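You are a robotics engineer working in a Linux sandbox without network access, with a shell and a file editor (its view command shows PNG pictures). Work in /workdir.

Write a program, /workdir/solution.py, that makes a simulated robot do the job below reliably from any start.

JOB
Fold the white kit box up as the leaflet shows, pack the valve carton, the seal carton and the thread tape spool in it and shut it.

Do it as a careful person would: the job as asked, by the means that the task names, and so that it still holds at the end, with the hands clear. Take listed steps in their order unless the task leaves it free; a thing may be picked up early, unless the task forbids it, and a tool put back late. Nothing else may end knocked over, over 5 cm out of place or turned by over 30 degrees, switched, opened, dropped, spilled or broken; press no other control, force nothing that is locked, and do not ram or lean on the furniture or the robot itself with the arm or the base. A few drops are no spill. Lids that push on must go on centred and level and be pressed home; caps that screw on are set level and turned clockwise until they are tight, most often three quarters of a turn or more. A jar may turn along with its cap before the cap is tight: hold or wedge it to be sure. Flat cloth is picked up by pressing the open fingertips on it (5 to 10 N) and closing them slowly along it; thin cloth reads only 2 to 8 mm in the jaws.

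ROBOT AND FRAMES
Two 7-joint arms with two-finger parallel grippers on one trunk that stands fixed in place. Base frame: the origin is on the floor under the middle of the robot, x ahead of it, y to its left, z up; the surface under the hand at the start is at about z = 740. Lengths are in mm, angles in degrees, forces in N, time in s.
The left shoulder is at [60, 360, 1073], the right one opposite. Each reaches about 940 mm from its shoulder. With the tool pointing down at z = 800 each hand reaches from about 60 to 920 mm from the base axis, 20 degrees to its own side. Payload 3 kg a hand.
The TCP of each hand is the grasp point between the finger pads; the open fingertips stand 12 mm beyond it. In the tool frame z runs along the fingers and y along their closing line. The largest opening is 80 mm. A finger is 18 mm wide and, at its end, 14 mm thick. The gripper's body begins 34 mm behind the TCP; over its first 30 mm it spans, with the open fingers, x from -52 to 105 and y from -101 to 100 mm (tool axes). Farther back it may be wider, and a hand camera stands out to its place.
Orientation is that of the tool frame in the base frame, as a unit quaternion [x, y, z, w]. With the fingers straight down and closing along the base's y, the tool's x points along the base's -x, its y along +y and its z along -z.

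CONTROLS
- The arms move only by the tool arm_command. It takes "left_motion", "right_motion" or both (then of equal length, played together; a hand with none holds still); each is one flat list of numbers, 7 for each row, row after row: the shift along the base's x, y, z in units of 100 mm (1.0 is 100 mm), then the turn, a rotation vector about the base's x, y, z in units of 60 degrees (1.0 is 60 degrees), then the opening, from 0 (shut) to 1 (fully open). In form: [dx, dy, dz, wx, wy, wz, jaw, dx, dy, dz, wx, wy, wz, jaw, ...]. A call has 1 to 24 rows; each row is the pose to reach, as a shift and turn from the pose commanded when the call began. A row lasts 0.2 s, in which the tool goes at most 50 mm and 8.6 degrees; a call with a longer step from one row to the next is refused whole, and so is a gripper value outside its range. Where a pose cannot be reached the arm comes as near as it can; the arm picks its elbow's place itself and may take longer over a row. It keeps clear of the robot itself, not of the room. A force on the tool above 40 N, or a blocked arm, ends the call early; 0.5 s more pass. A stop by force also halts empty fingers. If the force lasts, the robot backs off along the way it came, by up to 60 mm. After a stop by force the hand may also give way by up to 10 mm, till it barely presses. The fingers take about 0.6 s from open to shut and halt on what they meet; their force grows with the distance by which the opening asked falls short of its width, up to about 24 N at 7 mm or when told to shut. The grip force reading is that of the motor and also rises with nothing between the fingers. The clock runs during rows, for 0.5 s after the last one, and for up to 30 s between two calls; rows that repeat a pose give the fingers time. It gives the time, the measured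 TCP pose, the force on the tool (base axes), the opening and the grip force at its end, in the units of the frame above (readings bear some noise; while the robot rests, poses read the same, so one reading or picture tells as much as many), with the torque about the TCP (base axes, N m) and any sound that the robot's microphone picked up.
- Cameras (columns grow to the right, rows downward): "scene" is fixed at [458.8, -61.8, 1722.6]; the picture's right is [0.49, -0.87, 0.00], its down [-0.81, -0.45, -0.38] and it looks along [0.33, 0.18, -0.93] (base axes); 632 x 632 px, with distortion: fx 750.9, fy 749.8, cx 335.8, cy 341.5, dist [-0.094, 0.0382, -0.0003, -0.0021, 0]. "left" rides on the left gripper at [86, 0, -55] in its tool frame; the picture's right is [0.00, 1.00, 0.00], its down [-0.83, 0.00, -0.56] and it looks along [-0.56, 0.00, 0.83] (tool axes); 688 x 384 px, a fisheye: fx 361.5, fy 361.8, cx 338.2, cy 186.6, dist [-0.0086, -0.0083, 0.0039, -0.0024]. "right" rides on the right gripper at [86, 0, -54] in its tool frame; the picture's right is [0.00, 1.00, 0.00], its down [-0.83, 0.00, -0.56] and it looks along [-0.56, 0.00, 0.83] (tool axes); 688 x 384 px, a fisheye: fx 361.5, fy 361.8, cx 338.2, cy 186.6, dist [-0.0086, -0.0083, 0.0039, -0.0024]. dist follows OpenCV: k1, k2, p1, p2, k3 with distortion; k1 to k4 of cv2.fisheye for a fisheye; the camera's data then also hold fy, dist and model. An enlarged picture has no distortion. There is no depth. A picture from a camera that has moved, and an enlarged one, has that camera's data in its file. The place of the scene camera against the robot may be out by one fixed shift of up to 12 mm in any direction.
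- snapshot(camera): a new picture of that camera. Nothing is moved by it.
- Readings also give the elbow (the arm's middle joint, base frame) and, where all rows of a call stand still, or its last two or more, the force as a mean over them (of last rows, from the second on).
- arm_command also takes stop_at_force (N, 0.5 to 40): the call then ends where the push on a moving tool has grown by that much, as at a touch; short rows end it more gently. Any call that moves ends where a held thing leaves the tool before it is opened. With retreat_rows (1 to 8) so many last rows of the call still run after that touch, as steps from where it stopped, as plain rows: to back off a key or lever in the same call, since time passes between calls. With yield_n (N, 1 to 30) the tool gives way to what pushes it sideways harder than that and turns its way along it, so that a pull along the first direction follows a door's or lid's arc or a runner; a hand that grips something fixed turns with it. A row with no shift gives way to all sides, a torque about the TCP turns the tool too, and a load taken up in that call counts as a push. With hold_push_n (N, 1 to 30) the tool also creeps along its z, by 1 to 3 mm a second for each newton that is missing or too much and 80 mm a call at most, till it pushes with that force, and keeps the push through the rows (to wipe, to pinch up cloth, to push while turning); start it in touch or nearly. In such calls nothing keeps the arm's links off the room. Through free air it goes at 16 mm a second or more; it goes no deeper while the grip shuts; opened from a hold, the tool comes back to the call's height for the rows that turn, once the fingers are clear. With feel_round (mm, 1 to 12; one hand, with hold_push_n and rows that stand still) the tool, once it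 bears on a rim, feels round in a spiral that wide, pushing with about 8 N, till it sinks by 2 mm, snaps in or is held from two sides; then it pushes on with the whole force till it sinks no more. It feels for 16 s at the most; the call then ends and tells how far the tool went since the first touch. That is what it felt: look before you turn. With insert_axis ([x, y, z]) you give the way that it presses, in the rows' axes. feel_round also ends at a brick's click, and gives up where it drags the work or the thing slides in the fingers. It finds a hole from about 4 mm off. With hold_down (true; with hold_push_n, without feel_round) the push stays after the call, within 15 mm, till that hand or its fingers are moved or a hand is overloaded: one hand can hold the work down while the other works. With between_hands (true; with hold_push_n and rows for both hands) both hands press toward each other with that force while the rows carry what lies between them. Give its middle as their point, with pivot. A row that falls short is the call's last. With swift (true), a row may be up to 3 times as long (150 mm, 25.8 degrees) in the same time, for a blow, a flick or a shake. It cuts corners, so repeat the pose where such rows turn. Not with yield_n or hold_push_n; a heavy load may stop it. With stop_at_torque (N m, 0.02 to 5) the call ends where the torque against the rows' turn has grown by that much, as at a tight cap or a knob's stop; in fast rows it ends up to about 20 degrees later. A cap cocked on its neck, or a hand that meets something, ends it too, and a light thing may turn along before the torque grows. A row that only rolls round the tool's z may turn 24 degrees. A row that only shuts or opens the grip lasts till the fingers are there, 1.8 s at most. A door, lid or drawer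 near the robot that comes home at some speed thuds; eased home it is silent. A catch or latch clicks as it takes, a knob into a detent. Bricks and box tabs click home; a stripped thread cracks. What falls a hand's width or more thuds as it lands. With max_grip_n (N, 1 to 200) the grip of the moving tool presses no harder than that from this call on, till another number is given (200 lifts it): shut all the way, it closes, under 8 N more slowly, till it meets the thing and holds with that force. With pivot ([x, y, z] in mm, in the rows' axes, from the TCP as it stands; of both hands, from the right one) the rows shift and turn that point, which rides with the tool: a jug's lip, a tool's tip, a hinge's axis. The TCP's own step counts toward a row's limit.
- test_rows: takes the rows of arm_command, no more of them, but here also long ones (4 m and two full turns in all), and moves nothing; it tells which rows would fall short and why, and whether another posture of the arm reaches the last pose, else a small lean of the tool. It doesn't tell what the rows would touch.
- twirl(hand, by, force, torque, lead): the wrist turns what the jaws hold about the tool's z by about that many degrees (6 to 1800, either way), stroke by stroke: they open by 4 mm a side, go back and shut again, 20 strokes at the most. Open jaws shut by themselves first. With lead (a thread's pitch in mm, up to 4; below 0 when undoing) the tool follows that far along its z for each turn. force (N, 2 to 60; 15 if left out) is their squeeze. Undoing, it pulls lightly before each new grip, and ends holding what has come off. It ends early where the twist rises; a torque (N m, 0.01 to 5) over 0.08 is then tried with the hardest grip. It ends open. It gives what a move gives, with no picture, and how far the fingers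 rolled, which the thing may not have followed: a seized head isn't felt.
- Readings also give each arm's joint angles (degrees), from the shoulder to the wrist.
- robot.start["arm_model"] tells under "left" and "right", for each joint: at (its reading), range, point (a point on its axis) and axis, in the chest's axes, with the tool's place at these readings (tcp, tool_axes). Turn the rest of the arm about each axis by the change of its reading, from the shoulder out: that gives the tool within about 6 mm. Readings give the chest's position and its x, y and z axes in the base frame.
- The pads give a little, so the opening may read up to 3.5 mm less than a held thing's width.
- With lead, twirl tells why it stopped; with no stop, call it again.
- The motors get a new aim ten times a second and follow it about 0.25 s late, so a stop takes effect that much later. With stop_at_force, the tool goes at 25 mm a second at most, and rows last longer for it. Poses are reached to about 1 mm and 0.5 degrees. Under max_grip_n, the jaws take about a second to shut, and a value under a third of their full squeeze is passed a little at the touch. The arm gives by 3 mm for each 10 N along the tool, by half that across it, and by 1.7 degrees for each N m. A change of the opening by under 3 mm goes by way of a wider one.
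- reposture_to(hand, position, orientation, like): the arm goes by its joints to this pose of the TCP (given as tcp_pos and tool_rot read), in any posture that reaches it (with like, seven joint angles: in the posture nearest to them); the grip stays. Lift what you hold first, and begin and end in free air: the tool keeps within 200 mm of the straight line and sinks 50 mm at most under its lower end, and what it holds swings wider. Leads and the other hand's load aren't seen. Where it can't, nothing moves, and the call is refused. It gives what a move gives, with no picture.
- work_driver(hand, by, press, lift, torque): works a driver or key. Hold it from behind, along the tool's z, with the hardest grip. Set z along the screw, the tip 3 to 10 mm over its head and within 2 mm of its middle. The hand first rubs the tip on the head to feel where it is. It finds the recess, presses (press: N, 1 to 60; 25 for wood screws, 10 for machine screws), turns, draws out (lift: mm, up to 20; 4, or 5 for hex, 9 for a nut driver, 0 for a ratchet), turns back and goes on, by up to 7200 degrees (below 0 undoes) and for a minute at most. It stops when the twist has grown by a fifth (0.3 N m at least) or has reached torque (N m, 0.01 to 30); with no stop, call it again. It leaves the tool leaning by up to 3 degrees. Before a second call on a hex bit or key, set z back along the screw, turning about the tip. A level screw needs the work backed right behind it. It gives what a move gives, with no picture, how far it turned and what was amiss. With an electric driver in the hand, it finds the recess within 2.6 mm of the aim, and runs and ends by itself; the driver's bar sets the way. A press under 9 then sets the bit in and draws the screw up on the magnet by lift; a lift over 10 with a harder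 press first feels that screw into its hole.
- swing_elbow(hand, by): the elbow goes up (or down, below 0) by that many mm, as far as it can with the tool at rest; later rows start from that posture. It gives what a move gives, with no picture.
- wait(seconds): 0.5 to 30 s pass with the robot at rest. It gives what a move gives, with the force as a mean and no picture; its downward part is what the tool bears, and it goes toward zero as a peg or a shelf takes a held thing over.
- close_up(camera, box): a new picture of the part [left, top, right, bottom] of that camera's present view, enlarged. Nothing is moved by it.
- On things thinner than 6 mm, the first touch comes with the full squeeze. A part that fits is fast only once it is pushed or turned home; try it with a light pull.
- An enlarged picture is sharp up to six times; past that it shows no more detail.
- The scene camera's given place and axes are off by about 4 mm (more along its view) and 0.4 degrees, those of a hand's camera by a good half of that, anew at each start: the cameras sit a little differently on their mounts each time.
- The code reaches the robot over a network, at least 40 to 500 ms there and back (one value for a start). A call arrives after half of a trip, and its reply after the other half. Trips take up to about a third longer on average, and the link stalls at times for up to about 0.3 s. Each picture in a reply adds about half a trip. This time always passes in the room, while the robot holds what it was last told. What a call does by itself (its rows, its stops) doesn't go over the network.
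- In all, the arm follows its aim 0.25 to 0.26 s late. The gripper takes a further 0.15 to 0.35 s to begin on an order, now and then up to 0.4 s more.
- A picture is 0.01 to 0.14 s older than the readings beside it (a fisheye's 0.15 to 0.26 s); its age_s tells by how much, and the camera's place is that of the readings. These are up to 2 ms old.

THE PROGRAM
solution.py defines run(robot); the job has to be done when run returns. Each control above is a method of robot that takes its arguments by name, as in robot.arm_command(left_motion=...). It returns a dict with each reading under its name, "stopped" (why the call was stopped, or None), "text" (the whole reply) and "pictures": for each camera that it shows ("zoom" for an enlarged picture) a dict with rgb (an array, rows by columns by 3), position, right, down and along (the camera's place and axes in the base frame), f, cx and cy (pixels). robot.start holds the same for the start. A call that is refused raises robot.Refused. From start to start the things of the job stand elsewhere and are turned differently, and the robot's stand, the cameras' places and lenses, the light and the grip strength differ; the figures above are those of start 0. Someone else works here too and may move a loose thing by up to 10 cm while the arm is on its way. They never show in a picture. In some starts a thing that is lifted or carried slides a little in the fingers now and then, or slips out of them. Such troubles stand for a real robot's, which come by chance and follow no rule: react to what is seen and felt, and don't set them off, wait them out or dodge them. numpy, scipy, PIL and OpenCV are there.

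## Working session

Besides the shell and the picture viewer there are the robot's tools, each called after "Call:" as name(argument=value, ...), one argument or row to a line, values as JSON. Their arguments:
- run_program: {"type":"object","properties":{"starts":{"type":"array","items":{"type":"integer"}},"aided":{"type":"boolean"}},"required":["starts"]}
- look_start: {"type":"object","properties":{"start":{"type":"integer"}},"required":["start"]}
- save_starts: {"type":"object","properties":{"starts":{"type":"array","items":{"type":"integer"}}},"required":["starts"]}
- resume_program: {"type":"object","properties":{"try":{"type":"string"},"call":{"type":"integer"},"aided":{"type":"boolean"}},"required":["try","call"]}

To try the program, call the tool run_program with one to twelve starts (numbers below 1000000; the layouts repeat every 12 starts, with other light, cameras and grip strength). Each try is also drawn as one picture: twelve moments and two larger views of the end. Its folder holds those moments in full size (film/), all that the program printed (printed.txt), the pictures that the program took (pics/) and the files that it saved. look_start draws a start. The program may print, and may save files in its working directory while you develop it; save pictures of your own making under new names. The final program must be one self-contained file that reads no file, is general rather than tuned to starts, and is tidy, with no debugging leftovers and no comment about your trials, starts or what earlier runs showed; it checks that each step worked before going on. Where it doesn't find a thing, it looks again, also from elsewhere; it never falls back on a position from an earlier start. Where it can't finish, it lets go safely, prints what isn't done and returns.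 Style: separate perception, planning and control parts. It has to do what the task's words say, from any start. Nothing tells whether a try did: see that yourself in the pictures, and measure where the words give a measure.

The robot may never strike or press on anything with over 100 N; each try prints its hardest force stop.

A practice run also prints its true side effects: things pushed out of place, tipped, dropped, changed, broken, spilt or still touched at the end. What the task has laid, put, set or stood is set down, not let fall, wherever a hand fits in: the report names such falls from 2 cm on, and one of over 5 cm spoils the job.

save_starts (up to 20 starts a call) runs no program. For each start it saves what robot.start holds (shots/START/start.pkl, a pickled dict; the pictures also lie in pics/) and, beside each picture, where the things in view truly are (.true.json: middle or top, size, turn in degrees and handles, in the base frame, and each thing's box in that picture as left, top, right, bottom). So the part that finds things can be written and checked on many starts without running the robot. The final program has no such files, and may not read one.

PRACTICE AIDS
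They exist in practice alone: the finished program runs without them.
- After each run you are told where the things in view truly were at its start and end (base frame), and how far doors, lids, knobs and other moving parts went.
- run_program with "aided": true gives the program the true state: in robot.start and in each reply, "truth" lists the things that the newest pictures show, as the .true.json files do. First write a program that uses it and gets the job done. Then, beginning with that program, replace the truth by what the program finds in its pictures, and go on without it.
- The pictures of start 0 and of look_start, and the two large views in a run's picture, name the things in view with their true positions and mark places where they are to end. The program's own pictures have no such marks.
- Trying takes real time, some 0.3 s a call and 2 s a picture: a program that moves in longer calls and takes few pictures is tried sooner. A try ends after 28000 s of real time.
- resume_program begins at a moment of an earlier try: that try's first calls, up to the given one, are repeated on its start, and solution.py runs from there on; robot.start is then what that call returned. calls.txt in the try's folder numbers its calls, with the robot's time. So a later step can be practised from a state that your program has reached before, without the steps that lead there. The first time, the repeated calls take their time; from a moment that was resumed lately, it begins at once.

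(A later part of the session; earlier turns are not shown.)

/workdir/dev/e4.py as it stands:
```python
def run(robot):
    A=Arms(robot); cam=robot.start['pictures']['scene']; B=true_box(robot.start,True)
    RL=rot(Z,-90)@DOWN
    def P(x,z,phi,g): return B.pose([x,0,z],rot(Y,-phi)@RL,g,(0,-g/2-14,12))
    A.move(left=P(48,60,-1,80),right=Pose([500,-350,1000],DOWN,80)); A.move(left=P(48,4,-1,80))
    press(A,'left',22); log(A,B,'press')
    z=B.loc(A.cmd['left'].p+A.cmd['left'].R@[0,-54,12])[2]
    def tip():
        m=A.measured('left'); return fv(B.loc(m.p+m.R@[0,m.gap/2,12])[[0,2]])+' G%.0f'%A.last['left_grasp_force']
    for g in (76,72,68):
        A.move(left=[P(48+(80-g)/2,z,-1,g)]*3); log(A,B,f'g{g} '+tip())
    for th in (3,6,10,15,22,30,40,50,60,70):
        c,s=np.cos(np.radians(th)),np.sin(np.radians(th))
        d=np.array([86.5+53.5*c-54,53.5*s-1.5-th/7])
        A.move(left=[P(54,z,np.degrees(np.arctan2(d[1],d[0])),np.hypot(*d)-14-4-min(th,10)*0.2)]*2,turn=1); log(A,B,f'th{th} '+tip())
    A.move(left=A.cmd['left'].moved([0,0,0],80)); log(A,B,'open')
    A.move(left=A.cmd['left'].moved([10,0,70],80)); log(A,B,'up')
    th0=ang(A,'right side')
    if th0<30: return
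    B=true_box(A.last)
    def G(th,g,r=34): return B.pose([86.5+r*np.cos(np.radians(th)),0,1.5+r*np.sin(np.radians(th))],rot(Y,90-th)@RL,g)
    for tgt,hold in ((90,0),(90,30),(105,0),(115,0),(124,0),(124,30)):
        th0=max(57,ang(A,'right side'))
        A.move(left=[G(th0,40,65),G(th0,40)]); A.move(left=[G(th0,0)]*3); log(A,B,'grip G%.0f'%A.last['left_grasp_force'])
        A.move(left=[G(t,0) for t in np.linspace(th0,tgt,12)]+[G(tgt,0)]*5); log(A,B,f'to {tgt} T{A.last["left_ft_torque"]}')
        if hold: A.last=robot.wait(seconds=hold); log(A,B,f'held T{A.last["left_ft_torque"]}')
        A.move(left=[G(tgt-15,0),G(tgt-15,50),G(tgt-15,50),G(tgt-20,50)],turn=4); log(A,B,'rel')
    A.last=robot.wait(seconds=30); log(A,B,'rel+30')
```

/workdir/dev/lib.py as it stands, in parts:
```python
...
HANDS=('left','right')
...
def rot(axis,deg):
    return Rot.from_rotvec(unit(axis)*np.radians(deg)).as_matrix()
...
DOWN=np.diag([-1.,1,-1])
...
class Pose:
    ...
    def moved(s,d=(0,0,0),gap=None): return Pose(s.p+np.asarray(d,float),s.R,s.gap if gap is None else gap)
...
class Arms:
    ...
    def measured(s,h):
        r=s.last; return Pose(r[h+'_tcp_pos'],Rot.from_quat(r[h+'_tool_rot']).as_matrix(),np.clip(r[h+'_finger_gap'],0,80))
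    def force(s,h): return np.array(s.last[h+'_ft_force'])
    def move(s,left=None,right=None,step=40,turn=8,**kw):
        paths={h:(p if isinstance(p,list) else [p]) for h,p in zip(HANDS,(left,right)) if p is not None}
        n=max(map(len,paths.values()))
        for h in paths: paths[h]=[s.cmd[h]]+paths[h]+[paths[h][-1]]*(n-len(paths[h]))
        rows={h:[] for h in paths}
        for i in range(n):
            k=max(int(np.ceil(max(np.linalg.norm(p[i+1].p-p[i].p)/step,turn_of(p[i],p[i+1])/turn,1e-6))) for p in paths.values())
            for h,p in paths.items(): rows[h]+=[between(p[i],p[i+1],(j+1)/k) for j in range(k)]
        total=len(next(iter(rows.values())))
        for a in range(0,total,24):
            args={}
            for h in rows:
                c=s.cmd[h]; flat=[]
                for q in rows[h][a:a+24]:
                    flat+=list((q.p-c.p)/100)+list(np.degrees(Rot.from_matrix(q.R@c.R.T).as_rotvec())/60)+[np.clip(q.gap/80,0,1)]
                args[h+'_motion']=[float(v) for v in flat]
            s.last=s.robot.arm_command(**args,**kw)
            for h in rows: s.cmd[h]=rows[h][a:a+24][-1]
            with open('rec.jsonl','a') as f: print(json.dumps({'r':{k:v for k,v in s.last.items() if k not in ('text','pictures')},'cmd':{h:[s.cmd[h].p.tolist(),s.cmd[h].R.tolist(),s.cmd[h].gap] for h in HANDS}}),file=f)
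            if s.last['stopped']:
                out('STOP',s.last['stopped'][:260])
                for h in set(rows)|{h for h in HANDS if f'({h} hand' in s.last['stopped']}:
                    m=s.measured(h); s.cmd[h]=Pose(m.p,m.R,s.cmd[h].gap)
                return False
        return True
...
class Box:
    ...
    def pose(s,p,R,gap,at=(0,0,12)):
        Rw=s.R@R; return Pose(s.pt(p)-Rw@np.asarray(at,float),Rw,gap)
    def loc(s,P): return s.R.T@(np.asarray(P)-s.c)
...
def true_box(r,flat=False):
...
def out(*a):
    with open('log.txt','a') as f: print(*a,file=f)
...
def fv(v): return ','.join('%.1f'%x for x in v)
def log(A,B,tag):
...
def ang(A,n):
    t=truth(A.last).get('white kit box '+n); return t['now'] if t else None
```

Call:
run_program(
  starts=[6],
  aided=true,
)

```text
start 6: the program ran to its end; ended at 35 s after 23 calls; force stops 0; side effects: none; picture: runs/011_start6/film.png
truly, at the start (base frame, mm): white kit box middle [658.0, 163.0, 741.0], turned -1.0 degrees; valve carton middle [820.0, -192.0, 750.0], turned -110.0 degrees; white kit box inside top [658.0, 164.0, 743.0], turned -1.0 degrees; seal carton middle [819.0, -68.0, 750.0], turned -98.0 degrees; thread tape spool middle [716.0, -223.0, 749.0], turned -52.0 degrees; white kit box left side middle [545.0, 166.0, 741.0], turned to -0.0 degrees (shut 90.0, open 0.0); white kit box left back ear middle [548.0, 283.0, 741.0], turned to 0.0 degrees (shut 90.0, open 0.0); white kit box inner wall middle [653.0, -15.0, 741.0], turned to 0.0 degrees (shut 90.0, open 0.0); white kit box back wall middle [661.0, 281.0, 741.0], turned to -0.0 degrees (shut 90.0, open 0.0); white kit box left front ear middle [542.0, 48.0, 741.0], turned to -0.0 degrees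 (shut 90.0, open 0.0); white kit box wall top middle [654.0, 14.0, 741.0], turned to 0.0 degrees (shut 90.0, open 0.0); white kit box front wall middle [655.0, 44.0, 741.0], turned to -0.0 degrees (shut 90.0, open 0.0); white kit box left lid wing middle [561.0, 400.0, 741.0], turned to 0.0 degrees (shut 90.0, open 0.0); white kit box lid middle [664.0, 394.0, 741.0], turned to -0.0 degrees (shut 90.0, open 0.0); white kit box right side middle [771.0, 160.0, 741.0], turned to -0.0 degrees (shut 90.0, open 0.0); white kit box right back ear middle [774.0, 277.0, 741.0], turned to 0.0 degrees (shut 90.0, open 0.0)
truly, at the end (base frame, mm): white kit box middle [639.0, 163.0, 742.0], turned -3.0 degrees; valve carton middle [820.0, -192.0, 750.0], turned -110.0 degrees; white kit box inside top [639.0, 165.0, 743.0], turned -3.0 degrees; seal carton middle [819.0, -68.0, 750.0], turned -98.0 degrees; thread tape spool middle [716.0, -223.0, 749.0], turned -52.0 degrees; white kit box right side middle [752.0, 157.0, 743.0], turned to 3.4 degrees (shut 90.0, open 0.0); white kit box right back ear middle [758.0, 275.0, 743.0], turned to 0.3 degrees (shut 90.0, open 0.0); white kit box right front ear middle [745.0, 40.0, 743.0], turned to 0.0 degrees (shut 90.0, open 0.0); white kit box back wall middle [645.0, 281.0, 742.0], turned to -0.0 degrees (shut 90.0, open 0.0); white kit box front wall middle [632.0, 45.0, 742.0], turned to 0.1 degrees (shut 90.0, open 0.0); white kit box wall top middle [631.0, 15.0, 742.0], turned to -0.0 degrees (shut 90.0, open 0.0); white kit box inner wall middle [629.0, -14.0, 742.0], turned to -0.0 degrees (shut 90.0, open 0.0); white kit box left side middle [526.0, 169.0, 742.0], turned to 0.1 degrees (shut 90.0, open 0.0); white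 kit box right lid wing middle [754.0, 392.0, 742.0], turned to 0.1 degrees (shut 90.0, open 0.0); white kit box left back ear middle [532.0, 287.0, 742.0], turned to 0.1 degrees (shut 90.0, open 0.0); white kit box left front ear middle [520.0, 52.0, 742.0], turned to 0.2 degrees (shut 90.0, open 0.0)
truly, parts that move: white kit box left side turns from 90 (shut) to 0 (open) degrees: -0 at the start, -0 to 0.1 on the way, 0.1 at the end; white kit box left back ear turns from 90 (shut) to 0 (open) degrees: 0 at the start, 0 to 0.1 on the way, 0.1 at the end; white kit box inner wall turns from 90 (shut) to 0 (open) degrees: 0 at the start, 0 to 0 on the way, -0 at the end; white kit box back wall turns from 90 (shut) to 0 (open) degrees: -0 at the start, -0 to 0.1 on the way, -0 at the end; white kit box left front ear turns from 90 (shut) to 0 (open) degrees: -0 at the start, -0 to 0.2 on the way, 0.2 at the end; white kit box wall top turns from 90 (shut) to 0 (open) degrees: 0 at the start, 0 to 0 on the way, -0 at the end; white kit box front wall turns from 90 (shut) to 0 (open) degrees: -0 at the start, -0 to 0.3 on the way, 0.1 at the end; white kit box left lid wing turns from 90 (shut) to 0 (open) degrees: 0 at the start, 0 to 0 on the way, 0 at the end
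```

```bash
/workdir/L
```

```text
/workdir/runs/011_start6 13:10
press    t9 |l F-11.0,3.1,22.2 e0.1,-0.3,11.8 |r | box 659,162,741 yaw -1 tilt 0 
g76 141.4,0.7 G6 t10 |l F-9.6,2.8,22.1 e0.5,-0.4,11.8 g78.2 |r | box 660,162,741 yaw -1 tilt 0 
g72 140.5,0.9 G6 t11 |l F-6.3,2.1,21.1 e1.6,-0.3,11.9 g74.1 |r | box 659,162,741 yaw -2 tilt 0 RS=0.5 
g68 139.8,0.8 G8 t13 |l F-3.8,1.5,19.9 e2.3,-0.5,11.8 g71.4 |r | box 658,162,741 yaw -2 tilt 0 
th3 139.5,2.6 G9 t14 |l F-0.7,1.0,17.0 e2.6,-0.3,11.5 g70.8 |r | RS=2.5 
th6 139.2,4.5 G14 t15 |l F1.4,-0.5,16.8 e2.8,-0.4,11.1 g70.8 |r F-0.7,0.2,1.5 | RS=4.7 
th10 139.1,7.5 G13 t16 |l F1.8,1.7,18.0 e3.4,-0.3,11.1 g70.8 |r | RS=7.7 
th15 138.5,11.3 G12 t18 |l F7.1,0.4,16.2 e3.6,-0.7,11.0 g70.4 |r | RS=12.0 
th22 136.9,16.6 G14 t20 |l F6.4,-0.4,14.4 e3.7,-0.3,11.1 g69.8 |r F1.4,0.4,-0.8 | RS=17.7 
th30 130.1,20.8 G0 t21 |l F6.9,0.6,15.8 e3.6,-0.2,10.6 g60.6 |r | box 650,163,741 yaw -2 tilt 0 RS=3.4 
th40 127.1,27.5 G0 t24 |l F5.6,-0.4,16.6 e4.2,-0.3,11.2 g60.5 |r | box 649,163,741 yaw -2 tilt 0 
th50 117.7,30.3 G0 t27 |l F2.2,1.7,17.5 e3.0,-0.5,10.2 g52.5 |r | box 650,163,741 yaw -2 tilt 0 
th60 110.8,33.8 G0 t29 |l F3.9,3.2,16.5 e3.3,-0.4,10.3 g47.9 |r | box 649,163,741 yaw -2 tilt 0 
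th70 104.0,37.4 G0 t32 |l F7.0,1.8,17.8 e3.8,-0.6,11.0 |r | 
open     t34 |l F4.8,-0.4,13.6 e7.4,-1.1,21.6 g77.5 |r | box 641,163,741 yaw -3 tilt 0 
up       t35 |l |r F0.5,-0.8,1.0 | box 639,163,742 yaw -3 tilt 0 
```

```bash
cd /workdir && python3 - <<'E'
s=open('dev/e4.py').read()
a=s.index("    for g in (76,72,68)"); b=s.index("    th0=ang(A,'right side')")
s=s[:a]+'''    A.move(left=[P(48,z,-1,g) for g in (78,76,74,72,70,68,66,66,66)]); log(A,B,f'g '+tip())
    def L(th):
        c,s=np.cos(np.radians(th)),np.sin(np.radians(th))
        d=np.array([86.5+53.5*c-54,53.5*s-1.5-th/20])
        return P(48,z,np.degrees(np.arctan2(d[1],d[0])),np.hypot(*d)-14-6-th*0.1)
    A.move(left=[L(t) for t in np.linspace(1,36,24)]); log(A,B,f'th36 '+tip())
    A.move(left=[L(t) for t in np.linspace(36,60,24)]); log(A,B,f'th60 '+tip())
    A.move(left=[L(t) for t in np.linspace(60,80,24)]); log(A,B,f'th80 '+tip())
    m=A.measured('left'); A.move(left=m.moved([0,0,2],A.cmd['left'].gap)); log(A,B,'unload')
    A.move(left=A.cmd['left'].moved([0,0,0],80)); log(A,B,'open')
    A.move(left=A.cmd['left'].moved([10,0,70],80)); log(A,B,'up')
'''+s[b:]
s=s.replace("if th0<30: return","if th0<25: return")
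open('dev/e4.py','w').write(s)
E
cat dev/lib.py dev/e4.py > solution.py
```

```text
(no output)
```

Call:
run_program(
  starts=[6],
  aided=true,
)

```text
start 6: the program ran to its end; ended at 36 s after 13 calls; force stops 0; side effects: none; picture: runs/012_start6/film.png
truly, at the start (base frame, mm): white kit box middle [658.0, 163.0, 741.0], turned -1.0 degrees; valve carton middle [820.0, -192.0, 750.0], turned -110.0 degrees; white kit box inside top [658.0, 164.0, 743.0], turned -1.0 degrees; seal carton middle [819.0, -68.0, 750.0], turned -98.0 degrees; thread tape spool middle [716.0, -223.0, 749.0], turned -52.0 degrees; white kit box left side middle [545.0, 166.0, 741.0], turned to -0.0 degrees (shut 90.0, open 0.0); white kit box left back ear middle [548.0, 283.0, 741.0], turned to 0.0 degrees (shut 90.0, open 0.0); white kit box inner wall middle [653.0, -15.0, 741.0], turned to 0.0 degrees (shut 90.0, open 0.0); white kit box back wall middle [661.0, 281.0, 741.0], turned to -0.0 degrees (shut 90.0, open 0.0); white kit box left front ear middle [542.0, 48.0, 741.0], turned to -0.0 degrees (shut 90.0, open 0.0); white kit box wall top middle [654.0, 14.0, 741.0], turned to 0.0 degrees (shut 90.0, open 0.0); white kit box front wall middle [655.0, 44.0, 741.0], turned to -0.0 degrees (shut 90.0, open 0.0); white kit box left lid wing middle [561.0, 400.0, 741.0], turned to 0.0 degrees (shut 90.0, open 0.0); white kit box lid middle [664.0, 394.0, 741.0], turned to -0.0 degrees (shut 90.0, open 0.0); white kit box right side middle [771.0, 160.0, 741.0], turned to -0.0 degrees (shut 90.0, open 0.0); white kit box right back ear middle [774.0, 277.0, 741.0], turned to 0.0 degrees (shut 90.0, open 0.0)
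truly, at the end (base frame, mm): white kit box middle [644.0, 164.0, 742.0], turned -2.0 degrees; valve carton middle [820.0, -192.0, 750.0], turned -110.0 degrees; white kit box inside top [644.0, 165.0, 743.0], turned -2.0 degrees; seal carton middle [819.0, -68.0, 750.0], turned -98.0 degrees; thread tape spool middle [716.0, -223.0, 749.0], turned -52.0 degrees; white kit box right side middle [757.0, 159.0, 742.0], turned to 1.0 degrees (shut 90.0, open 0.0); white kit box right back ear middle [762.0, 276.0, 742.0], turned to 0.3 degrees (shut 90.0, open 0.0); white kit box right front ear middle [752.0, 41.0, 742.0], turned to 0.1 degrees (shut 90.0, open 0.0); white kit box back wall middle [649.0, 282.0, 742.0], turned to -0.0 degrees (shut 90.0, open 0.0); white kit box front wall middle [639.0, 45.0, 742.0], turned to 0.0 degrees (shut 90.0, open 0.0); white kit box wall top middle [638.0, 16.0, 742.0], turned to -0.0 degrees (shut 90.0, open 0.0); white kit box inner wall middle [637.0, -14.0, 742.0], turned to -0.0 degrees (shut 90.0, open 0.0); white kit box left side middle [531.0, 168.0, 742.0], turned to 0.1 degrees (shut 90.0, open 0.0); white kit box left back ear middle [536.0, 286.0, 742.0], turned to 0.2 degrees (shut 90.0, open 0.0); white kit box left front ear middle [526.0, 51.0, 742.0], turned to 0.1 degrees (shut 90.0, open 0.0); white kit box right lid wing middle [757.0, 394.0, 742.0], turned to 0.1 degrees (shut 90.0, open 0.0)
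truly, parts that move: white kit box left side turns from 90 (shut) to 0 (open) degrees: -0 at the start, -0 to 0.1 on the way, 0.1 at the end; white kit box left back ear turns from 90 (shut) to 0 (open) degrees: 0 at the start, 0 to 0.2 on the way, 0.2 at the end; white kit box inner wall turns from 90 (shut) to 0 (open) degrees: 0 at the start, 0 to 0 on the way, -0 at the end; white kit box back wall turns from 90 (shut) to 0 (open) degrees: -0 at the start, -0 to 0.1 on the way, -0 at the end; white kit box left front ear turns from 90 (shut) to 0 (open) degrees: -0 at the start, -0 to 0.1 on the way, 0.1 at the end; white kit box wall top turns from 90 (shut) to 0 (open) degrees: 0 at the start, 0 to 0 on the way, -0 at the end; white kit box front wall turns from 90 (shut) to 0 (open) degrees: -0 at the start, -0 to 0.2 on the way, 0 at the end; white kit box left lid wing turns from 90 (shut) to 0 (open) degrees: 0 at the start, 0 to 0 on the way, 0 at the end
```

```bash
/workdir/L
```

```text
/workdir/runs/012_start6 13:11
press    t7 |l F-10.1,3.2,20.1 e-0.4,-0.1,10.8 |r | box 658,163,741 yaw -1 tilt 0 
g 133.6,1.7 G0 t15 |l F6.7,-0.6,16.0 e4.5,0.2,11.2 g68.3 |r | box 650,164,741 yaw -2 tilt 0 RS=0.7 
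th36 116.4,25.6 G0 t20 |l F1.7,0.6,14.8 e2.3,-0.1,9.3 g55.8 |r | 
th60 99.3,35.8 G0 t26 |l F3.9,1.9,14.7 e2.7,0.1,9.5 g44.3 |r | box 650,163,741 yaw -2 tilt 0 
th80 86.2,48.4 G0 t32 |l F11.3,2.7,34.7 e5.4,-0.6,20.9 rot3 |r | box 648,163,741 yaw -2 tilt 0 
unload   t33 |l |r | box 647,164,741 yaw -2 tilt 0 
open     t35 |l F2.4,-0.1,6.1 e1.7,-0.5,3.1 g78.9 |r | box 645,164,741 yaw -2 tilt 0 
up       t36 |l |r F-1.0,-0.6,-0.9 | box 644,164,742 yaw -2 tilt 0 
```

```bash
cd /workdir && cat > dev/e4.py <<'E'
def run(robot):
    A=Arms(robot); cam=robot.start['pictures']['scene']; B=true_box(robot.start,True)
    RL=rot(Z,-90)@DOWN; RB=rot(Y,-30)@DOWN
    def P(x,z,phi,g=80): return B.pose([x,10,z],rot(Y,-phi)@RL,g,(0,g/2,12))
    def S(x,z): return B.pose([x,-10,z],RB,80,(-9,0,2))
    def tip():
        m=A.measured('left'); return fv(B.loc(m.p+m.R@[0,m.gap/2,12])[[0,2]])
    A.move(left=P(144,60,-1),right=S(-146,60)); log(A,B,'above')
    RB=rot(Y,-12)@DOWN
    A.move(left=P(144,4,-1.2),right=S(-143,1.5)); A.move(left=P(144,-2,-1.2),right=S(-140,1.5)); log(A,B,'down '+tip())
    A.move(left=P(130,-2,-1.2),right=S(-133,1.5),step=2); log(A,B,'squeeze '+tip())
    def L(th,sq):
        c,s=np.cos(np.radians(th)),np.sin(np.radians(th))
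        z=0.7+53.5*s
        return P(86.5+53.5*c+1.5*s-sq,z-3,np.degrees(np.arcsin((z-3)/94)))
    for a,b,s0,s1 in ((0,6,10,10),(6,15,10,10),(15,30,10,10),(30,45,10,9),(45,60,9,8)):
        A.move(left=[L(t,s) for t,s in zip(np.linspace(a,b,6),np.linspace(s0,s1,6))][1:]); log(A,B,f'th{b} '+tip())
    A.move(left=P(150,40,20),right=S(-141,1.5),step=8); log(A,B,'rel')
    th0=ang(A,'right side')
    if th0<20: return
    B=true_box(A.last)
    def Q(th,r=42): return P(86.5+r*np.cos(np.radians(th))+1.5,1.5+r*np.sin(np.radians(th)),12,60)
    for tgt,hold in ((75,0),(94,0),(94,30),(110,0),(125,0),(140,0),(140,30)):
        th0=ang(A,'right side')
        A.move(left=[Q(th0-15,55)]+[Q(t) for t in np.linspace(th0,tgt,12)]+[Q(tgt)]*8); log(A,B,f'to {tgt} '+tip())
        if hold: A.last=robot.wait(seconds=hold); A.last=robot.wait(seconds=2); log(A,B,'held')
        A.move(left=[Q(t) for t in np.linspace(tgt,tgt-45,8)]); log(A,B,'rel')
        A.last=robot.wait(seconds=10); log(A,B,'rel+10')
    A.last=robot.wait(seconds=30); log(A,B,'rel+40')
E
cat dev/lib.py dev/e4.py > solution.py
```

```text
(no output)
```

Call:
run_program(
  starts=[6],
  aided=true,
)

```text
start 6: the program ran to its end; ended at 19 s after 10 calls; force stops 0; side effects: none; picture: runs/013_start6/film.png
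truly, at the start (base frame, mm): white kit box middle [658.0, 163.0, 741.0], turned -1.0 degrees; valve carton middle [820.0, -192.0, 750.0], turned -110.0 degrees; white kit box inside top [658.0, 164.0, 743.0], turned -1.0 degrees; seal carton middle [819.0, -68.0, 750.0], turned -98.0 degrees; thread tape spool middle [716.0, -223.0, 749.0], turned -52.0 degrees; white kit box left side middle [545.0, 166.0, 741.0], turned to -0.0 degrees (shut 90.0, open 0.0); white kit box left back ear middle [548.0, 283.0, 741.0], turned to 0.0 degrees (shut 90.0, open 0.0); white kit box inner wall middle [653.0, -15.0, 741.0], turned to 0.0 degrees (shut 90.0, open 0.0); white kit box back wall middle [661.0, 281.0, 741.0], turned to -0.0 degrees (shut 90.0, open 0.0); white kit box left front ear middle [542.0, 48.0, 741.0], turned to -0.0 degrees (shut 90.0, open 0.0); white kit box wall top middle [654.0, 14.0, 741.0], turned to 0.0 degrees (shut 90.0, open 0.0); white kit box front wall middle [655.0, 44.0, 741.0], turned to -0.0 degrees (shut 90.0, open 0.0); white kit box left lid wing middle [561.0, 400.0, 741.0], turned to 0.0 degrees (shut 90.0, open 0.0); white kit box lid middle [664.0, 394.0, 741.0], turned to -0.0 degrees (shut 90.0, open 0.0); white kit box right side middle [771.0, 160.0, 741.0], turned to -0.0 degrees (shut 90.0, open 0.0); white kit box right back ear middle [774.0, 277.0, 741.0], turned to 0.0 degrees (shut 90.0, open 0.0)
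truly, at the end (base frame, mm): white kit box middle [671.0, 163.0, 741.0], turned 0.0 degrees; valve carton middle [820.0, -192.0, 750.0], turned -110.0 degrees; white kit box inside top [671.0, 165.0, 743.0], turned 0.0 degrees; seal carton middle [819.0, -68.0, 750.0], turned -98.0 degrees; thread tape spool middle [716.0, -223.0, 749.0], turned -52.0 degrees; white kit box right side middle [784.0, 162.0, 742.0], turned to 1.0 degrees (shut 90.0, open 0.0); white kit box left side middle [558.0, 164.0, 742.0], turned to 0.5 degrees (shut 90.0, open 0.0); white kit box right back ear middle [784.0, 280.0, 742.0], turned to 0.0 degrees (shut 90.0, open 0.0); white kit box left front ear middle [557.0, 46.0, 742.0], turned to 0.0 degrees (shut 90.0, open 0.0); white kit box right front ear middle [783.0, 45.0, 742.0], turned to -0.0 degrees (shut 90.0, open 0.0); white kit box left back ear middle [558.0, 281.0, 742.0], turned to 0.1 degrees (shut 90.0, open 0.0); white kit box back wall middle [671.0, 281.0, 742.0], turned to 0.0 degrees (shut 90.0, open 0.0); white kit box front wall middle [670.0, 45.0, 742.0], turned to 0.0 degrees (shut 90.0, open 0.0); white kit box wall top middle [670.0, 15.0, 742.0], turned to -0.0 degrees (shut 90.0, open 0.0); white kit box inner wall middle [670.0, -15.0, 742.0], turned to -0.0 degrees (shut 90.0, open 0.0); white kit box right lid wing middle [775.0, 397.0, 742.0], turned to 0.1 degrees (shut 90.0, open 0.0)
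truly, parts that move: white kit box left side turns from 90 (shut) to 0 (open) degrees: -0 at the start, -1.7 to 0.5 on the way, 0.5 at the end; white kit box left back ear turns from 90 (shut) to 0 (open) degrees: 0 at the start, 0 to 0.1 on the way, 0.1 at the end; white kit box inner wall turns from 90 (shut) to 0 (open) degrees: 0 at the start, 0 to 0 on the way, -0 at the end; white kit box back wall turns from 90 (shut) to 0 (open) degrees: -0 at the start, -0 to -0 on the way, 0 at the end; white kit box left front ear turns from 90 (shut) to 0 (open) degrees: -0 at the start, -0 to -0 on the way, 0 at the end; white kit box wall top turns from 90 (shut) to 0 (open) degrees: 0 at the start, 0 to 0 on the way, -0 at the end; white kit box front wall turns from 90 (shut) to 0 (open) degrees: -0 at the start, -0 to -0 on the way, 0 at the end; white kit box left lid wing turns from 90 (shut) to 0 (open) degrees: 0 at the start, 0 to 0 on the way, 0 at the end
```

```bash
/workdir/L
```

```text
/workdir/runs/013_start6 13:12
above    t4 |l F-0.8,1.2,0.4 |r e0.7,-0.4,1.3 | box 658,163,741 yaw -1 tilt 0 
down 143.4,1.2 t6 |l F-2.1,0.8,5.4 e-0.5,0.2,3.4 |r e-1.0,0.7,1.0 | 
squeeze 136.5,3.4 t8 |l F17.9,1.1,0.3 e6.3,1.8,4.7 |r F-17.4,-2.6,2.7 e-8.2,1.6,0.1 | box 656,164,742 yaw -1 tilt 0 LS=-1.7 RS=1.7 
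th6 130.8,6.1 t10 |l F2.3,-1.4,5.3 e1.3,-0.2,2.8 g79.3 |r F-3.1,0.2,-0.2 e-2.5,0.9,-0.2 | box 662,163,741 yaw -1 tilt 0 LS=0.2 RS=1.0 
th15 130.0,13.9 t12 |l F1.8,-0.5,4.5 e1.8,-0.1,2.7 |r F-3.8,0.4,-0.6 e-2.0,0.8,-0.1 | 
th30 125.1,27.2 t14 |l F4.3,0.2,4.1 e1.7,0.3,2.9 |r F-3.0,0.0,0.1 | box 663,163,741 yaw -1 tilt 0 
th45 117.3,38.5 t16 |l F4.6,-0.8,4.5 e1.4,-0.0,3.1 g79.0 |r F-3.4,1.7,-0.2 | 
th60 117.5,38.6 t17 |l F3.3,0.3,5.3 e10.7,-0.0,-1.3 rot6 g79.2 |r F-3.7,-0.1,-0.1 | 
rel      t19 |l e8.2,0.0,-4.2 rot5 |r | box 671,163,741 yaw 0 tilt 0 
```

```bash
cd /workdir && cat >> dev/lib.py <<'E'
def fork(th,r,xp=40):
    """tilt and gap that put the ledge corner on the outer face of a side at angle th, r from its hinge"""
    c,s=np.cos(np.radians(th)),np.sin(np.radians(th))
    d=np.array([86.5+r*c+1.5*s-xp,1.5+r*s-1.5*c-3])
    w=np.sqrt(d@d-18**2)
    return np.degrees(np.arctan2(d[1],d[0])-np.arctan2(18,w)),w-14
def fork_tip(th,phi,xp=40):
    c,s=np.cos(np.radians(th)),np.sin(np.radians(th))
    n=np.array([s,-c]); u=np.array([np.cos(np.radians(phi)),np.sin(np.radians(phi))])
    return phi,(1.5+n@[86.5-xp,-1.5])/(n@u)-14
E
cat > dev/e4.py <<'E'
def run(robot):
    A=Arms(robot); cam=robot.start['pictures']['scene']; B=true_box(robot.start,True)
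    RL=rot(Z,-90)@DOWN
    A.move(left=B.pose([153,60,60],DOWN,80),right=Pose([500,-350,1000],DOWN,80)); A.move(left=B.pose([153,60,-0.5],DOWN,80),step=10)
    A.move(left=B.pose([115,60,-0.5],DOWN,80),step=4); log(A,B,'pushed'); A.move(left=B.pose([120,60,50],DOWN,80))
    B=true_box(A.last,True)
    def P(x,z,phi,g): return B.pose([-x,0,z],rot(Y,phi)@RL,g,(0,g/2+14,12))
    def tip():
        m=A.measured('left'); return fv(B.loc(m.p+m.R@[0,m.gap/2+14,12])[[0,2]])+' G%.0f'%A.last['left_grasp_force']
    A.move(left=[P(52,60,-18,80),P(52,9,-18,80)]);A.move(left=P(37,9,-18,80),step=4); log(A,B,'hook '+tip())
    A.move(left=P(38,-4,-5,80),turn=2); log(A,B,'press '+tip())
    for ths in (((30,47),(38,46),(45,45)),((55,44),(62,43),(70,42)),((80,40),(90,38))):
        A.move(left=[P(38,-4,*fork(*t,38)) for t in ths],turn=1,step=1.5); log(A,B,f'{ths[-1]} '+tip())
    def rel(tag,phi,g,wait=10):
        A.move(left=[P(38,-4,phi,g)]*3,turn=3,step=4); log(A,B,'rel '+tip())
        A.last=robot.wait(seconds=wait); log(A,B,f'rel+{wait}')
    rel('',12,74)
    A.move(left=[P(38,-4,*fork(90,38,38))]*3,turn=3,step=4); log(A,B,'90 again '+tip())
    A.last=robot.wait(seconds=30); log(A,B,'held '+tip()); rel('',12,74)
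    for th,phi in ((110,21),(122,26),(135,29)):
        A.move(left=[P(38,-4,*fork_tip(th,phi,38))]*3,turn=2,step=2); log(A,B,f'{th} '+tip()); rel('',18,64)
    A.last=robot.wait(seconds=30); log(A,B,'+30')
    A.move(left=P(38,80,18,64)); log(A,B,'up')
E
cat dev/lib.py dev/e4.py > solution.py
```

```text
(no output)
```

Call:
run_program(
  starts=[6],
  aided=true,
)

```text
start 6: the program ran to its end; ended at 156 s after 27 calls; force stops 5, the hardest at 40 N; side effects: none; picture: runs/014_start6/film.png
truly, at the start (base frame, mm): white kit box middle [658.0, 163.0, 741.0], turned -1.0 degrees; valve carton middle [820.0, -192.0, 750.0], turned -110.0 degrees; white kit box inside top [658.0, 164.0, 743.0], turned -1.0 degrees; seal carton middle [819.0, -68.0, 750.0], turned -98.0 degrees; thread tape spool middle [716.0, -223.0, 749.0], turned -52.0 degrees; white kit box left side middle [545.0, 166.0, 741.0], turned to -0.0 degrees (shut 90.0, open 0.0); white kit box left back ear middle [548.0, 283.0, 741.0], turned to 0.0 degrees (shut 90.0, open 0.0); white kit box inner wall middle [653.0, -15.0, 741.0], turned to 0.0 degrees (shut 90.0, open 0.0); white kit box back wall middle [661.0, 281.0, 741.0], turned to -0.0 degrees (shut 90.0, open 0.0); white kit box left front ear middle [542.0, 48.0, 741.0], turned to -0.0 degrees (shut 90.0, open 0.0); white kit box wall top middle [654.0, 14.0, 741.0], turned to 0.0 degrees (shut 90.0, open 0.0); white kit box front wall middle [655.0, 44.0, 741.0], turned to -0.0 degrees (shut 90.0, open 0.0); white kit box left lid wing middle [561.0, 400.0, 741.0], turned to 0.0 degrees (shut 90.0, open 0.0); white kit box lid middle [664.0, 394.0, 741.0], turned to -0.0 degrees (shut 90.0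, open 0.0); white kit box right side middle [771.0, 160.0, 741.0], turned to -0.0 degrees (shut 90.0, open 0.0); white kit box right back ear middle [774.0, 277.0, 741.0], turned to 0.0 degrees (shut 90.0, open 0.0)
truly, at the end (base frame, mm): white kit box middle [672.0, 162.0, 742.0], turned -3.0 degrees; valve carton middle [820.0, -192.0, 750.0], turned -110.0 degrees; white kit box inside top [672.0, 164.0, 743.0], turned -3.0 degrees; seal carton middle [819.0, -68.0, 750.0], turned -98.0 degrees; thread tape spool middle [716.0, -223.0, 749.0], turned -52.0 degrees; white kit box left side middle [560.0, 167.0, 750.0], turned to 18.4 degrees (shut 90.0, open 0.0); white kit box left back ear middle [566.0, 285.0, 750.0], turned to -0.0 degrees (shut 90.0, open 0.0); white kit box left front ear middle [555.0, 50.0, 750.0], turned to -0.0 degrees (shut 90.0, open 0.0); white kit box back wall middle [678.0, 280.0, 742.0], turned to -0.0 degrees (shut 90.0, open 0.0); white kit box front wall middle [666.0, 44.0, 742.0], turned to 0.4 degrees (shut 90.0, open 0.0); white kit box wall top middle [665.0, 14.0, 742.0], turned to -0.1 degrees (shut 90.0, open 0.0); white kit box inner wall middle [664.0, -15.0, 742.0], turned to -0.0 degrees (shut 90.0, open 0.0); white kit box left lid wing middle [580.0, 401.0, 742.0], turned to 0.2 degrees (shut 90.0, open 0.0); white kit box right side middle [785.0, 157.0, 742.0], turned to 0.5 degrees (shut 90.0, open 0.0); white kit box lid middle [683.0, 393.0, 741.0], turned to 0.0 degrees (shut 90.0, open 0.0); white kit box right back ear middle [790.0, 274.0, 742.0], turned to 0.3 degrees (shut 90.0, open 0.0)
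truly, parts that move: white kit box left side turns from 90 (shut) to 0 (open) degrees: -0 at the start, -0 to 73.6 on the way, 18.4 at the end; white kit box left back ear turns from 90 (shut) to 0 (open) degrees: 0 at the start, 0 to 0 on the way, -0 at the end; white kit box inner wall turns from 90 (shut) to 0 (open) degrees: 0 at the start, 0 to 0 on the way, -0 at the end; white kit box back wall turns from 90 (shut) to 0 (open) degrees: -0 at the start, -0 to 0.8 on the way, -0 at the end; white kit box left front ear turns from 90 (shut) to 0 (open) degrees: -0 at the start, -0 to -0 on the way, -0 at the end; white kit box wall top turns from 90 (shut) to 0 (open) degrees: 0 at the start, -0.1 to 0 on the way, -0.1 at the end; white kit box front wall turns from 90 (shut) to 0 (open) degrees: -0 at the start, -0 to 0.4 on the way, 0.4 at the end; white kit box left lid wing turns from 90 (shut) to 0 (open) degrees: 0 at the start, 0 to 0.2 on the way, 0.2 at the end
```

```bash
/workdir/L
```

```text
/workdir/runs/014_start6 13:14
pushed   t7 |l F0.6,0.4,2.9 |r | box 625,166,742 yaw -3 tilt 0 
hook -36.9,8.9 G0 t13 |l |r | box 623,166,742 yaw -3 tilt 0 
press -36.0,4.6 G0 t15 |l F-0.5,2.3,12.7 e1.9,-0.3,7.1 rot2 |r | box 624,165,741 yaw -3 tilt 0 LS=13.6 
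(45, 45) -36.1,2.1 G2 t18 |l F-2.1,1.5,9.7 e0.8,-0.2,5.1 g71.9 |r | LS=41.1 
(70, 42) -35.7,2.4 G3 t22 |l F-1.8,0.2,11.6 e1.3,-0.1,5.9 g59.4 |r | box 625,165,741 yaw -3 tilt 0 LS=66.9 
STOP stopped in row 6 (left hand): the force on the tool passed its limit at 40 N (the readings are from after the stop); the commanded pose is now the measured one
(90, 38) -35.9,4.1 G2 t24 |l F-0.5,-0.3,1.6 g46.4 |r F1.4,0.4,0.0 | box 633,165,742 yaw -2 tilt 0 LS=73.6 RS=0.8 
STOP stopped in row 2 (left hand): the force on the tool passed its limit at 40 N (the readings are from after the stop); the commanded pose is now the measured one
rel -33.9,4.3 G0 t25 |l g50.9 |r | box 643,166,742 yaw -2 tilt 1 LS=59.1 
rel+10   t35 |l g50.6 |r | box 643,166,742 yaw -2 tilt 0 
STOP stopped in row 3 (left hand): the force on the tool passed its limit at 40 N (the readings are from after the stop); the commanded pose is now the measured one
90 again -32.8,3.1 G0 t36 |l F-2.2,-0.3,2.2 g54.3 |r | box 658,166,742 yaw 0 tilt 0 LS=43.0 
held -32.3,3.0 G0 t67 |l F-1.3,-1.2,4.8 g54.4 |r | box 658,166,741 yaw 0 tilt 0 LS=37.3 
rel -32.8,2.0 G0 t69 |l F3.5,-2.6,12.8 e4.9,-1.0,5.0 |r | box 663,166,741 yaw 0 tilt 0 LS=35.4 
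rel+10   t80 |l F2.0,-2.2,12.9 e4.6,-0.8,5.0 g73.3 |r | box 662,166,741 yaw 0 tilt 0 
STOP stopped in row 11 (left hand): the force on the tool passed its limit at 40 N (the readings are from after the stop); the commanded pose is now the measured one
110 -36.5,3.1 G0 t82 |l F-0.8,0.5,1.8 g46.0 |r | box 665,165,741 yaw -1 tilt 0 LS=36.1 
rel -35.6,2.2 G0 t84 |l F0.1,1.1,15.7 e2.4,-1.1,5.4 g62.9 |r | box 667,164,741 yaw -1 tilt 0 LS=27.6 
rel+10   t94 |l F0.3,0.4,15.3 e2.5,-1.2,5.4 g62.9 |r F-0.2,-1.2,-0.6 | box 666,164,741 yaw -1 tilt 0 
122 -33.4,3.1 G29 t98 |l F-11.9,2.1,30.3 e-0.7,-2.0,9.4 g39.4 |r | box 674,162,742 yaw -2 tilt 0 LS=32.3 
STOP stopped in row 3 (left hand): the force on the tool passed its limit at 40 N (the readings are from after the stop); the commanded pose is now the measured one
rel -30.5,3.8 G0 t99 |l F1.3,-0.0,1.0 g48.3 |r | box 677,162,742 yaw -2 tilt 0 LS=27.5 
rel+10   t109 |l F-0.8,-0.3,4.9 g46.2 |r | box 677,162,741 yaw -2 tilt 0 LS=25.0 
135 -35.6,2.3 G0 t112 |l F-1.3,-1.1,23.5 e3.0,-1.3,5.7 g20.3 |r | box 673,161,742 yaw -2 tilt 0 
rel -35.9,0.8 G0 t114 |l F-0.3,-0.7,16.2 e2.1,-1.4,3.7 g62.9 |r | box 673,161,744 yaw -2 tilt 2 LS=7.2 BW=0.8 
rel+10   t125 |l F-1.4,-0.6,17.9 e1.9,-1.5,3.7 g62.6 |r | 
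+30      t155 |l F-1.5,-0.3,18.3 e1.8,-1.4,3.7 g62.6 |r | box 674,161,744 yaw -2 tilt 2 LS=6.7 
up       t156 |l e-0.1,1.0,-2.3 |r | box 672,162,742 yaw -3 tilt 0 LS=18.4 BW=-0.0 
```

```bash
cd /workdir && cat > dev/e5.py <<'E'
def run(robot):
    A=Arms(robot); cam=robot.start['pictures']['scene']; B=true_box(robot.start,True)
    RL=rot(Z,-90)@DOWN; g=60
    A.move(right=Pose([500,-350,1000],DOWN,80))
    for y,phi,x0,x1 in ((0,20,-60,70),(0,5,70,-60),(230,20,-60,70),(-50,20,70,-60)):
        B=true_box(A.last,True)
        def P(x,z): return B.pose([x,y,z],rot(Y,phi)@RL,g,(0,g/2+14,12))
        A.move(left=[P(x0,50),P(x0,8)]); A.move(left=P(x0,-4),step=3); s=''
        for x in np.linspace(x0,x1,14)[1:]:
            ok=A.move(left=P(x,-4),step=3); m=A.measured('left'); q=true_box(A.last,True).loc(m.p+m.R@[0,g/2+14,12]); F=A.force('left')
            s+=' %s%.0f/%.1f(%.0f,%.0f)'%('' if ok else '!!',q[0],q[2],F[0],F[2])
        out(y,phi,s); A.move(left=P(x1,50)); log(A,B,'')
E
sed -i "s/out('STOP',s.last\['stopped'\]\[:260\])/out('STOP',s.last['stopped'][11:80])/" dev/lib.py; cat dev/lib.py dev/e5.py > solution.py
```

```text
(no output)
```

Call:
run_program(
  starts=[6],
  aided=true,
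)

```text
start 6: the program ran to its end; ended at 94 s after 65 calls; force stops 0; side effects: none; picture: runs/015_start6/film.png
truly, at the start (base frame, mm): white kit box middle [658.0, 163.0, 741.0], turned -1.0 degrees; valve carton middle [820.0, -192.0, 750.0], turned -110.0 degrees; white kit box inside top [658.0, 164.0, 743.0], turned -1.0 degrees; seal carton middle [819.0, -68.0, 750.0], turned -98.0 degrees; thread tape spool middle [716.0, -223.0, 749.0], turned -52.0 degrees; white kit box left side middle [545.0, 166.0, 741.0], turned to -0.0 degrees (shut 90.0, open 0.0); white kit box left back ear middle [548.0, 283.0, 741.0], turned to 0.0 degrees (shut 90.0, open 0.0); white kit box inner wall middle [653.0, -15.0, 741.0], turned to 0.0 degrees (shut 90.0, open 0.0); white kit box back wall middle [661.0, 281.0, 741.0], turned to -0.0 degrees (shut 90.0, open 0.0); white kit box left front ear middle [542.0, 48.0, 741.0], turned to -0.0 degrees (shut 90.0, open 0.0); white kit box wall top middle [654.0, 14.0, 741.0], turned to 0.0 degrees (shut 90.0, open 0.0); white kit box front wall middle [655.0, 44.0, 741.0], turned to -0.0 degrees (shut 90.0, open 0.0); white kit box left lid wing middle [561.0, 400.0, 741.0], turned to 0.0 degrees (shut 90.0, open 0.0); white kit box lid middle [664.0, 394.0, 741.0], turned to -0.0 degrees (shut 90.0, open 0.0); white kit box right side middle [771.0, 160.0, 741.0], turned to -0.0 degrees (shut 90.0, open 0.0); white kit box right back ear middle [774.0, 277.0, 741.0], turned to 0.0 degrees (shut 90.0, open 0.0)
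truly, at the end (base frame, mm): white kit box middle [736.0, 152.0, 742.0], turned -18.0 degrees; valve carton middle [820.0, -192.0, 750.0], turned -110.0 degrees; white kit box inside top [736.0, 154.0, 743.0], turned -18.0 degrees; seal carton middle [842.0, -81.0, 750.0], turned -133.0 degrees; thread tape spool middle [716.0, -223.0, 749.0], turned -52.0 degrees; white kit box left side middle [628.0, 188.0, 742.0], turned to 0.2 degrees (shut 90.0, open 0.0); white kit box left front ear middle [592.0, 76.0, 742.0], turned to 0.0 degrees (shut 90.0, open 0.0); white kit box front wall middle [699.0, 40.0, 742.0], turned to 0.0 degrees (shut 90.0, open 0.0); white kit box left back ear middle [665.0, 299.0, 742.0], turned to 0.1 degrees (shut 90.0, open 0.0); white kit box wall top middle [689.0, 12.0, 742.0], turned to 0.1 degrees (shut 90.0, open 0.0); white kit box inner wall middle [680.0, -16.0, 742.0], turned to 0.1 degrees (shut 90.0, open 0.0); white kit box back wall middle [772.0, 265.0, 742.0], turned to -0.0 degrees (shut 90.0, open 0.0); white kit box right side middle [843.0, 117.0, 742.0], turned to 0.4 degrees (shut 90.0, open 0.0); white kit box right front ear middle [806.0, 5.0, 742.0], turned to 0.5 degrees (shut 90.0, open 0.0); white kit box right back ear middle [879.0, 229.0, 742.0], turned to 0.2 degrees (shut 90.0, open 0.0); white kit box left lid wing middle [711.0, 407.0, 742.0], turned to 0.3 degrees (shut 90.0, open 0.0)
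truly, parts that move: white kit box left side turns from 90 (shut) to 0 (open) degrees: -0 at the start, -0 to 0.2 on the way, 0.2 at the end; white kit box left back ear turns from 90 (shut) to 0 (open) degrees: 0 at the start, 0 to 0.1 on the way, 0.1 at the end; white kit box inner wall turns from 90 (shut) to 0 (open) degrees: 0 at the start, 0 to 0.1 on the way, 0.1 at the end; white kit box back wall turns from 90 (shut) to 0 (open) degrees: -0 at the start, -0 to -0 on the way, -0 at the end; white kit box left front ear turns from 90 (shut) to 0 (open) degrees: -0 at the start, -0 to -0 on the way, 0 at the end; white kit box wall top turns from 90 (shut) to 0 (open) degrees: 0 at the start, 0 to 0.1 on the way, 0.1 at the end; white kit box front wall turns from 90 (shut) to 0 (open) degrees: -0 at the start, -0 to 0.3 on the way, 0 at the end; white kit box left lid wing turns from 90 (shut) to 0 (open) degrees: 0 at the start, 0 to 0.3 on the way, 0.3 at the end
```

```bash
/workdir/L
```

```text
/workdir/runs/015_start6 13:16
0 20  -58/1.3(-6,13) -58/1.8(-6,13) -57/1.6(-4,12) -56/1.7(-6,13) -56/1.8(-4,11) -56/1.8(-5,12) -54/2.0(-5,12) -53/2.0(-4,11) -52/1.5(-5,13) -51/1.9(-6,11) -50/1.7(-4,13) -50/1.7(-5,11) -46/2.0(-5,11)
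         t26 |l |r | box 775,162,741 yaw 2 tilt 0 RFE=0.7 
0 5  69/2.5(3,6) 67/2.8(3,7) 66/2.5(3,7) 65/2.6(3,8) 63/2.5(4,9) 62/2.6(3,7) 61/2.7(3,8) 59/2.7(4,8) 58/2.6(3,11) 57/2.5(4,8) 55/2.5(4,8) 54/2.5(4,8) 53/2.6(4,7)
         t48 |l |r | box 666,164,741 yaw -5 tilt 0 
230 20  -59/1.7(-6,13) -58/1.7(-4,12) -58/1.5(-6,12) -58/1.9(-4,12) -57/2.0(-5,11) -56/1.7(-6,13) -55/1.7(-4,12) -55/1.8(-5,12) -54/1.9(-4,12) -53/2.0(-5,11) -52/2.1(-4,11) -52/2.0(-6,10) -50/1.8(-4,11)
         t71 |l |r | box 736,152,742 yaw -18 tilt 0 RW=0.5 
-50 20  51/38.4(-0,0) 41/38.5(-0,0) 31/38.7(-0,0) 21/38.0(-0,0) 11/38.2(0,1) 1/39.0(0,0) -9/38.2(0,-1) -19/38.5(0,0) -29/38.1(1,-0) -39/38.4(0,-0) -49/38.1(-0,0) -59/38.3(-1,-1) -69/38.5(0,0)
         t94 |l e-9.2,18.7,42.3 |r | 
```

```bash
cd /workdir && head -11 runs/014_start6/calls.txt | tr '\n' ';'; python3 - <<'E'
import json
R=[json.loads(l) for l in open([__import__('glob').glob('runs/014_start6/**/rec.jsonl',recursive=True)][0][0])]
for r in R[7:12]: print(r['r']['t'],r['r']['left_joint angles'],r['r']['left_ft_torque'],[k for k in r['r'] if not k.startswith(('left','right','chest'))])
json.dump(R[8]['cmd'],open('tmp/cmd.json','w'))
E
cat > dev/e5.py <<E
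CMD=$(cat tmp/cmd.json)
def run(robot):
    A=Arms(robot); B=true_box(A.last)
    A.cmd={h:Pose(*CMD[h]) for h in HANDS}
    RL=rot(Z,-90)@DOWN
    def P(x,z,phi,g): return B.pose([-x,0,z],rot(Y,phi)@RL,g,(0,g/2+14,12))
    def tip():
        m=A.measured('left'); return fv(B.loc(m.p+m.R@[0,m.gap/2+14,12])[[0,2]])+' G%.0f'%A.last['left_grasp_force']
    log(A,B,'start '+tip())
    phi,g=fork(70,42,38); out(phi,g,fork(80,40,38),fork(90,38,38))
    for g in (54,50,46,42,38,46,54,62,70,78):
        ok=A.move(left=[P(38,-4,phi,g)]*3); log(A,B,f'g{g} '+tip())
        if not ok: out(A.last['text'][-300:])
    for phi in (15,10,5,0):
        ok=A.move(left=[P(38,-4,phi,g)]*3,turn=1); log(A,B,f'phi{phi} '+tip())
    A.last=robot.wait(seconds=30); log(A,B,'+30')
E
cat dev/lib.py dev/e5.py > solution.py
```

```text
1 2.7 s arm_command;2 4.7 s arm_command;3 7.3 s arm_command;4 8.4 s arm_command;5 11.8 s arm_command;6 13.2 s arm_command;7 15.1 s arm_command;8 18.5 s arm_command;9 21.9 s arm_command;10 23.8 s arm_command;11 24.6 s arm_command;18.5 [-10.2, 35.6, 28.3, 126.4, -29.1, 31.1, -52.2] [-0.01, -0.77, 0.08] ['stopped', 't', 'truth']
21.9 [-12.3, 39.2, 31.6, 118.6, -22.8, 44.5, -58.3] [-0.02, -0.56, 0.01] ['stopped', 't', 'truth']
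23.8 [-12.0, 40.6, 31.8, 115.6, -21.5, 48.2, -59.4] [-0.06, -0.27, -0.05] ['stopped', 't', 'stops so far', 'stopped in row 6 (left hand)', 'truth']
24.6 [-12.1, 40.2, 31.7, 116.1, -21.7, 47.6, -59.3] [0.04, -0.21, 0.06] ['stopped', 't', 'stops so far', 'stopped in row 2 (left hand)', 'truth']
36.3 [-12.1, 40.8, 31.9, 115.1, -21.0, 49.1, -59.8] [0.04, -0.05, -0.01] ['stopped', 't', 'stops so far', 'stopped in row 3 (left hand)', 'truth']
```

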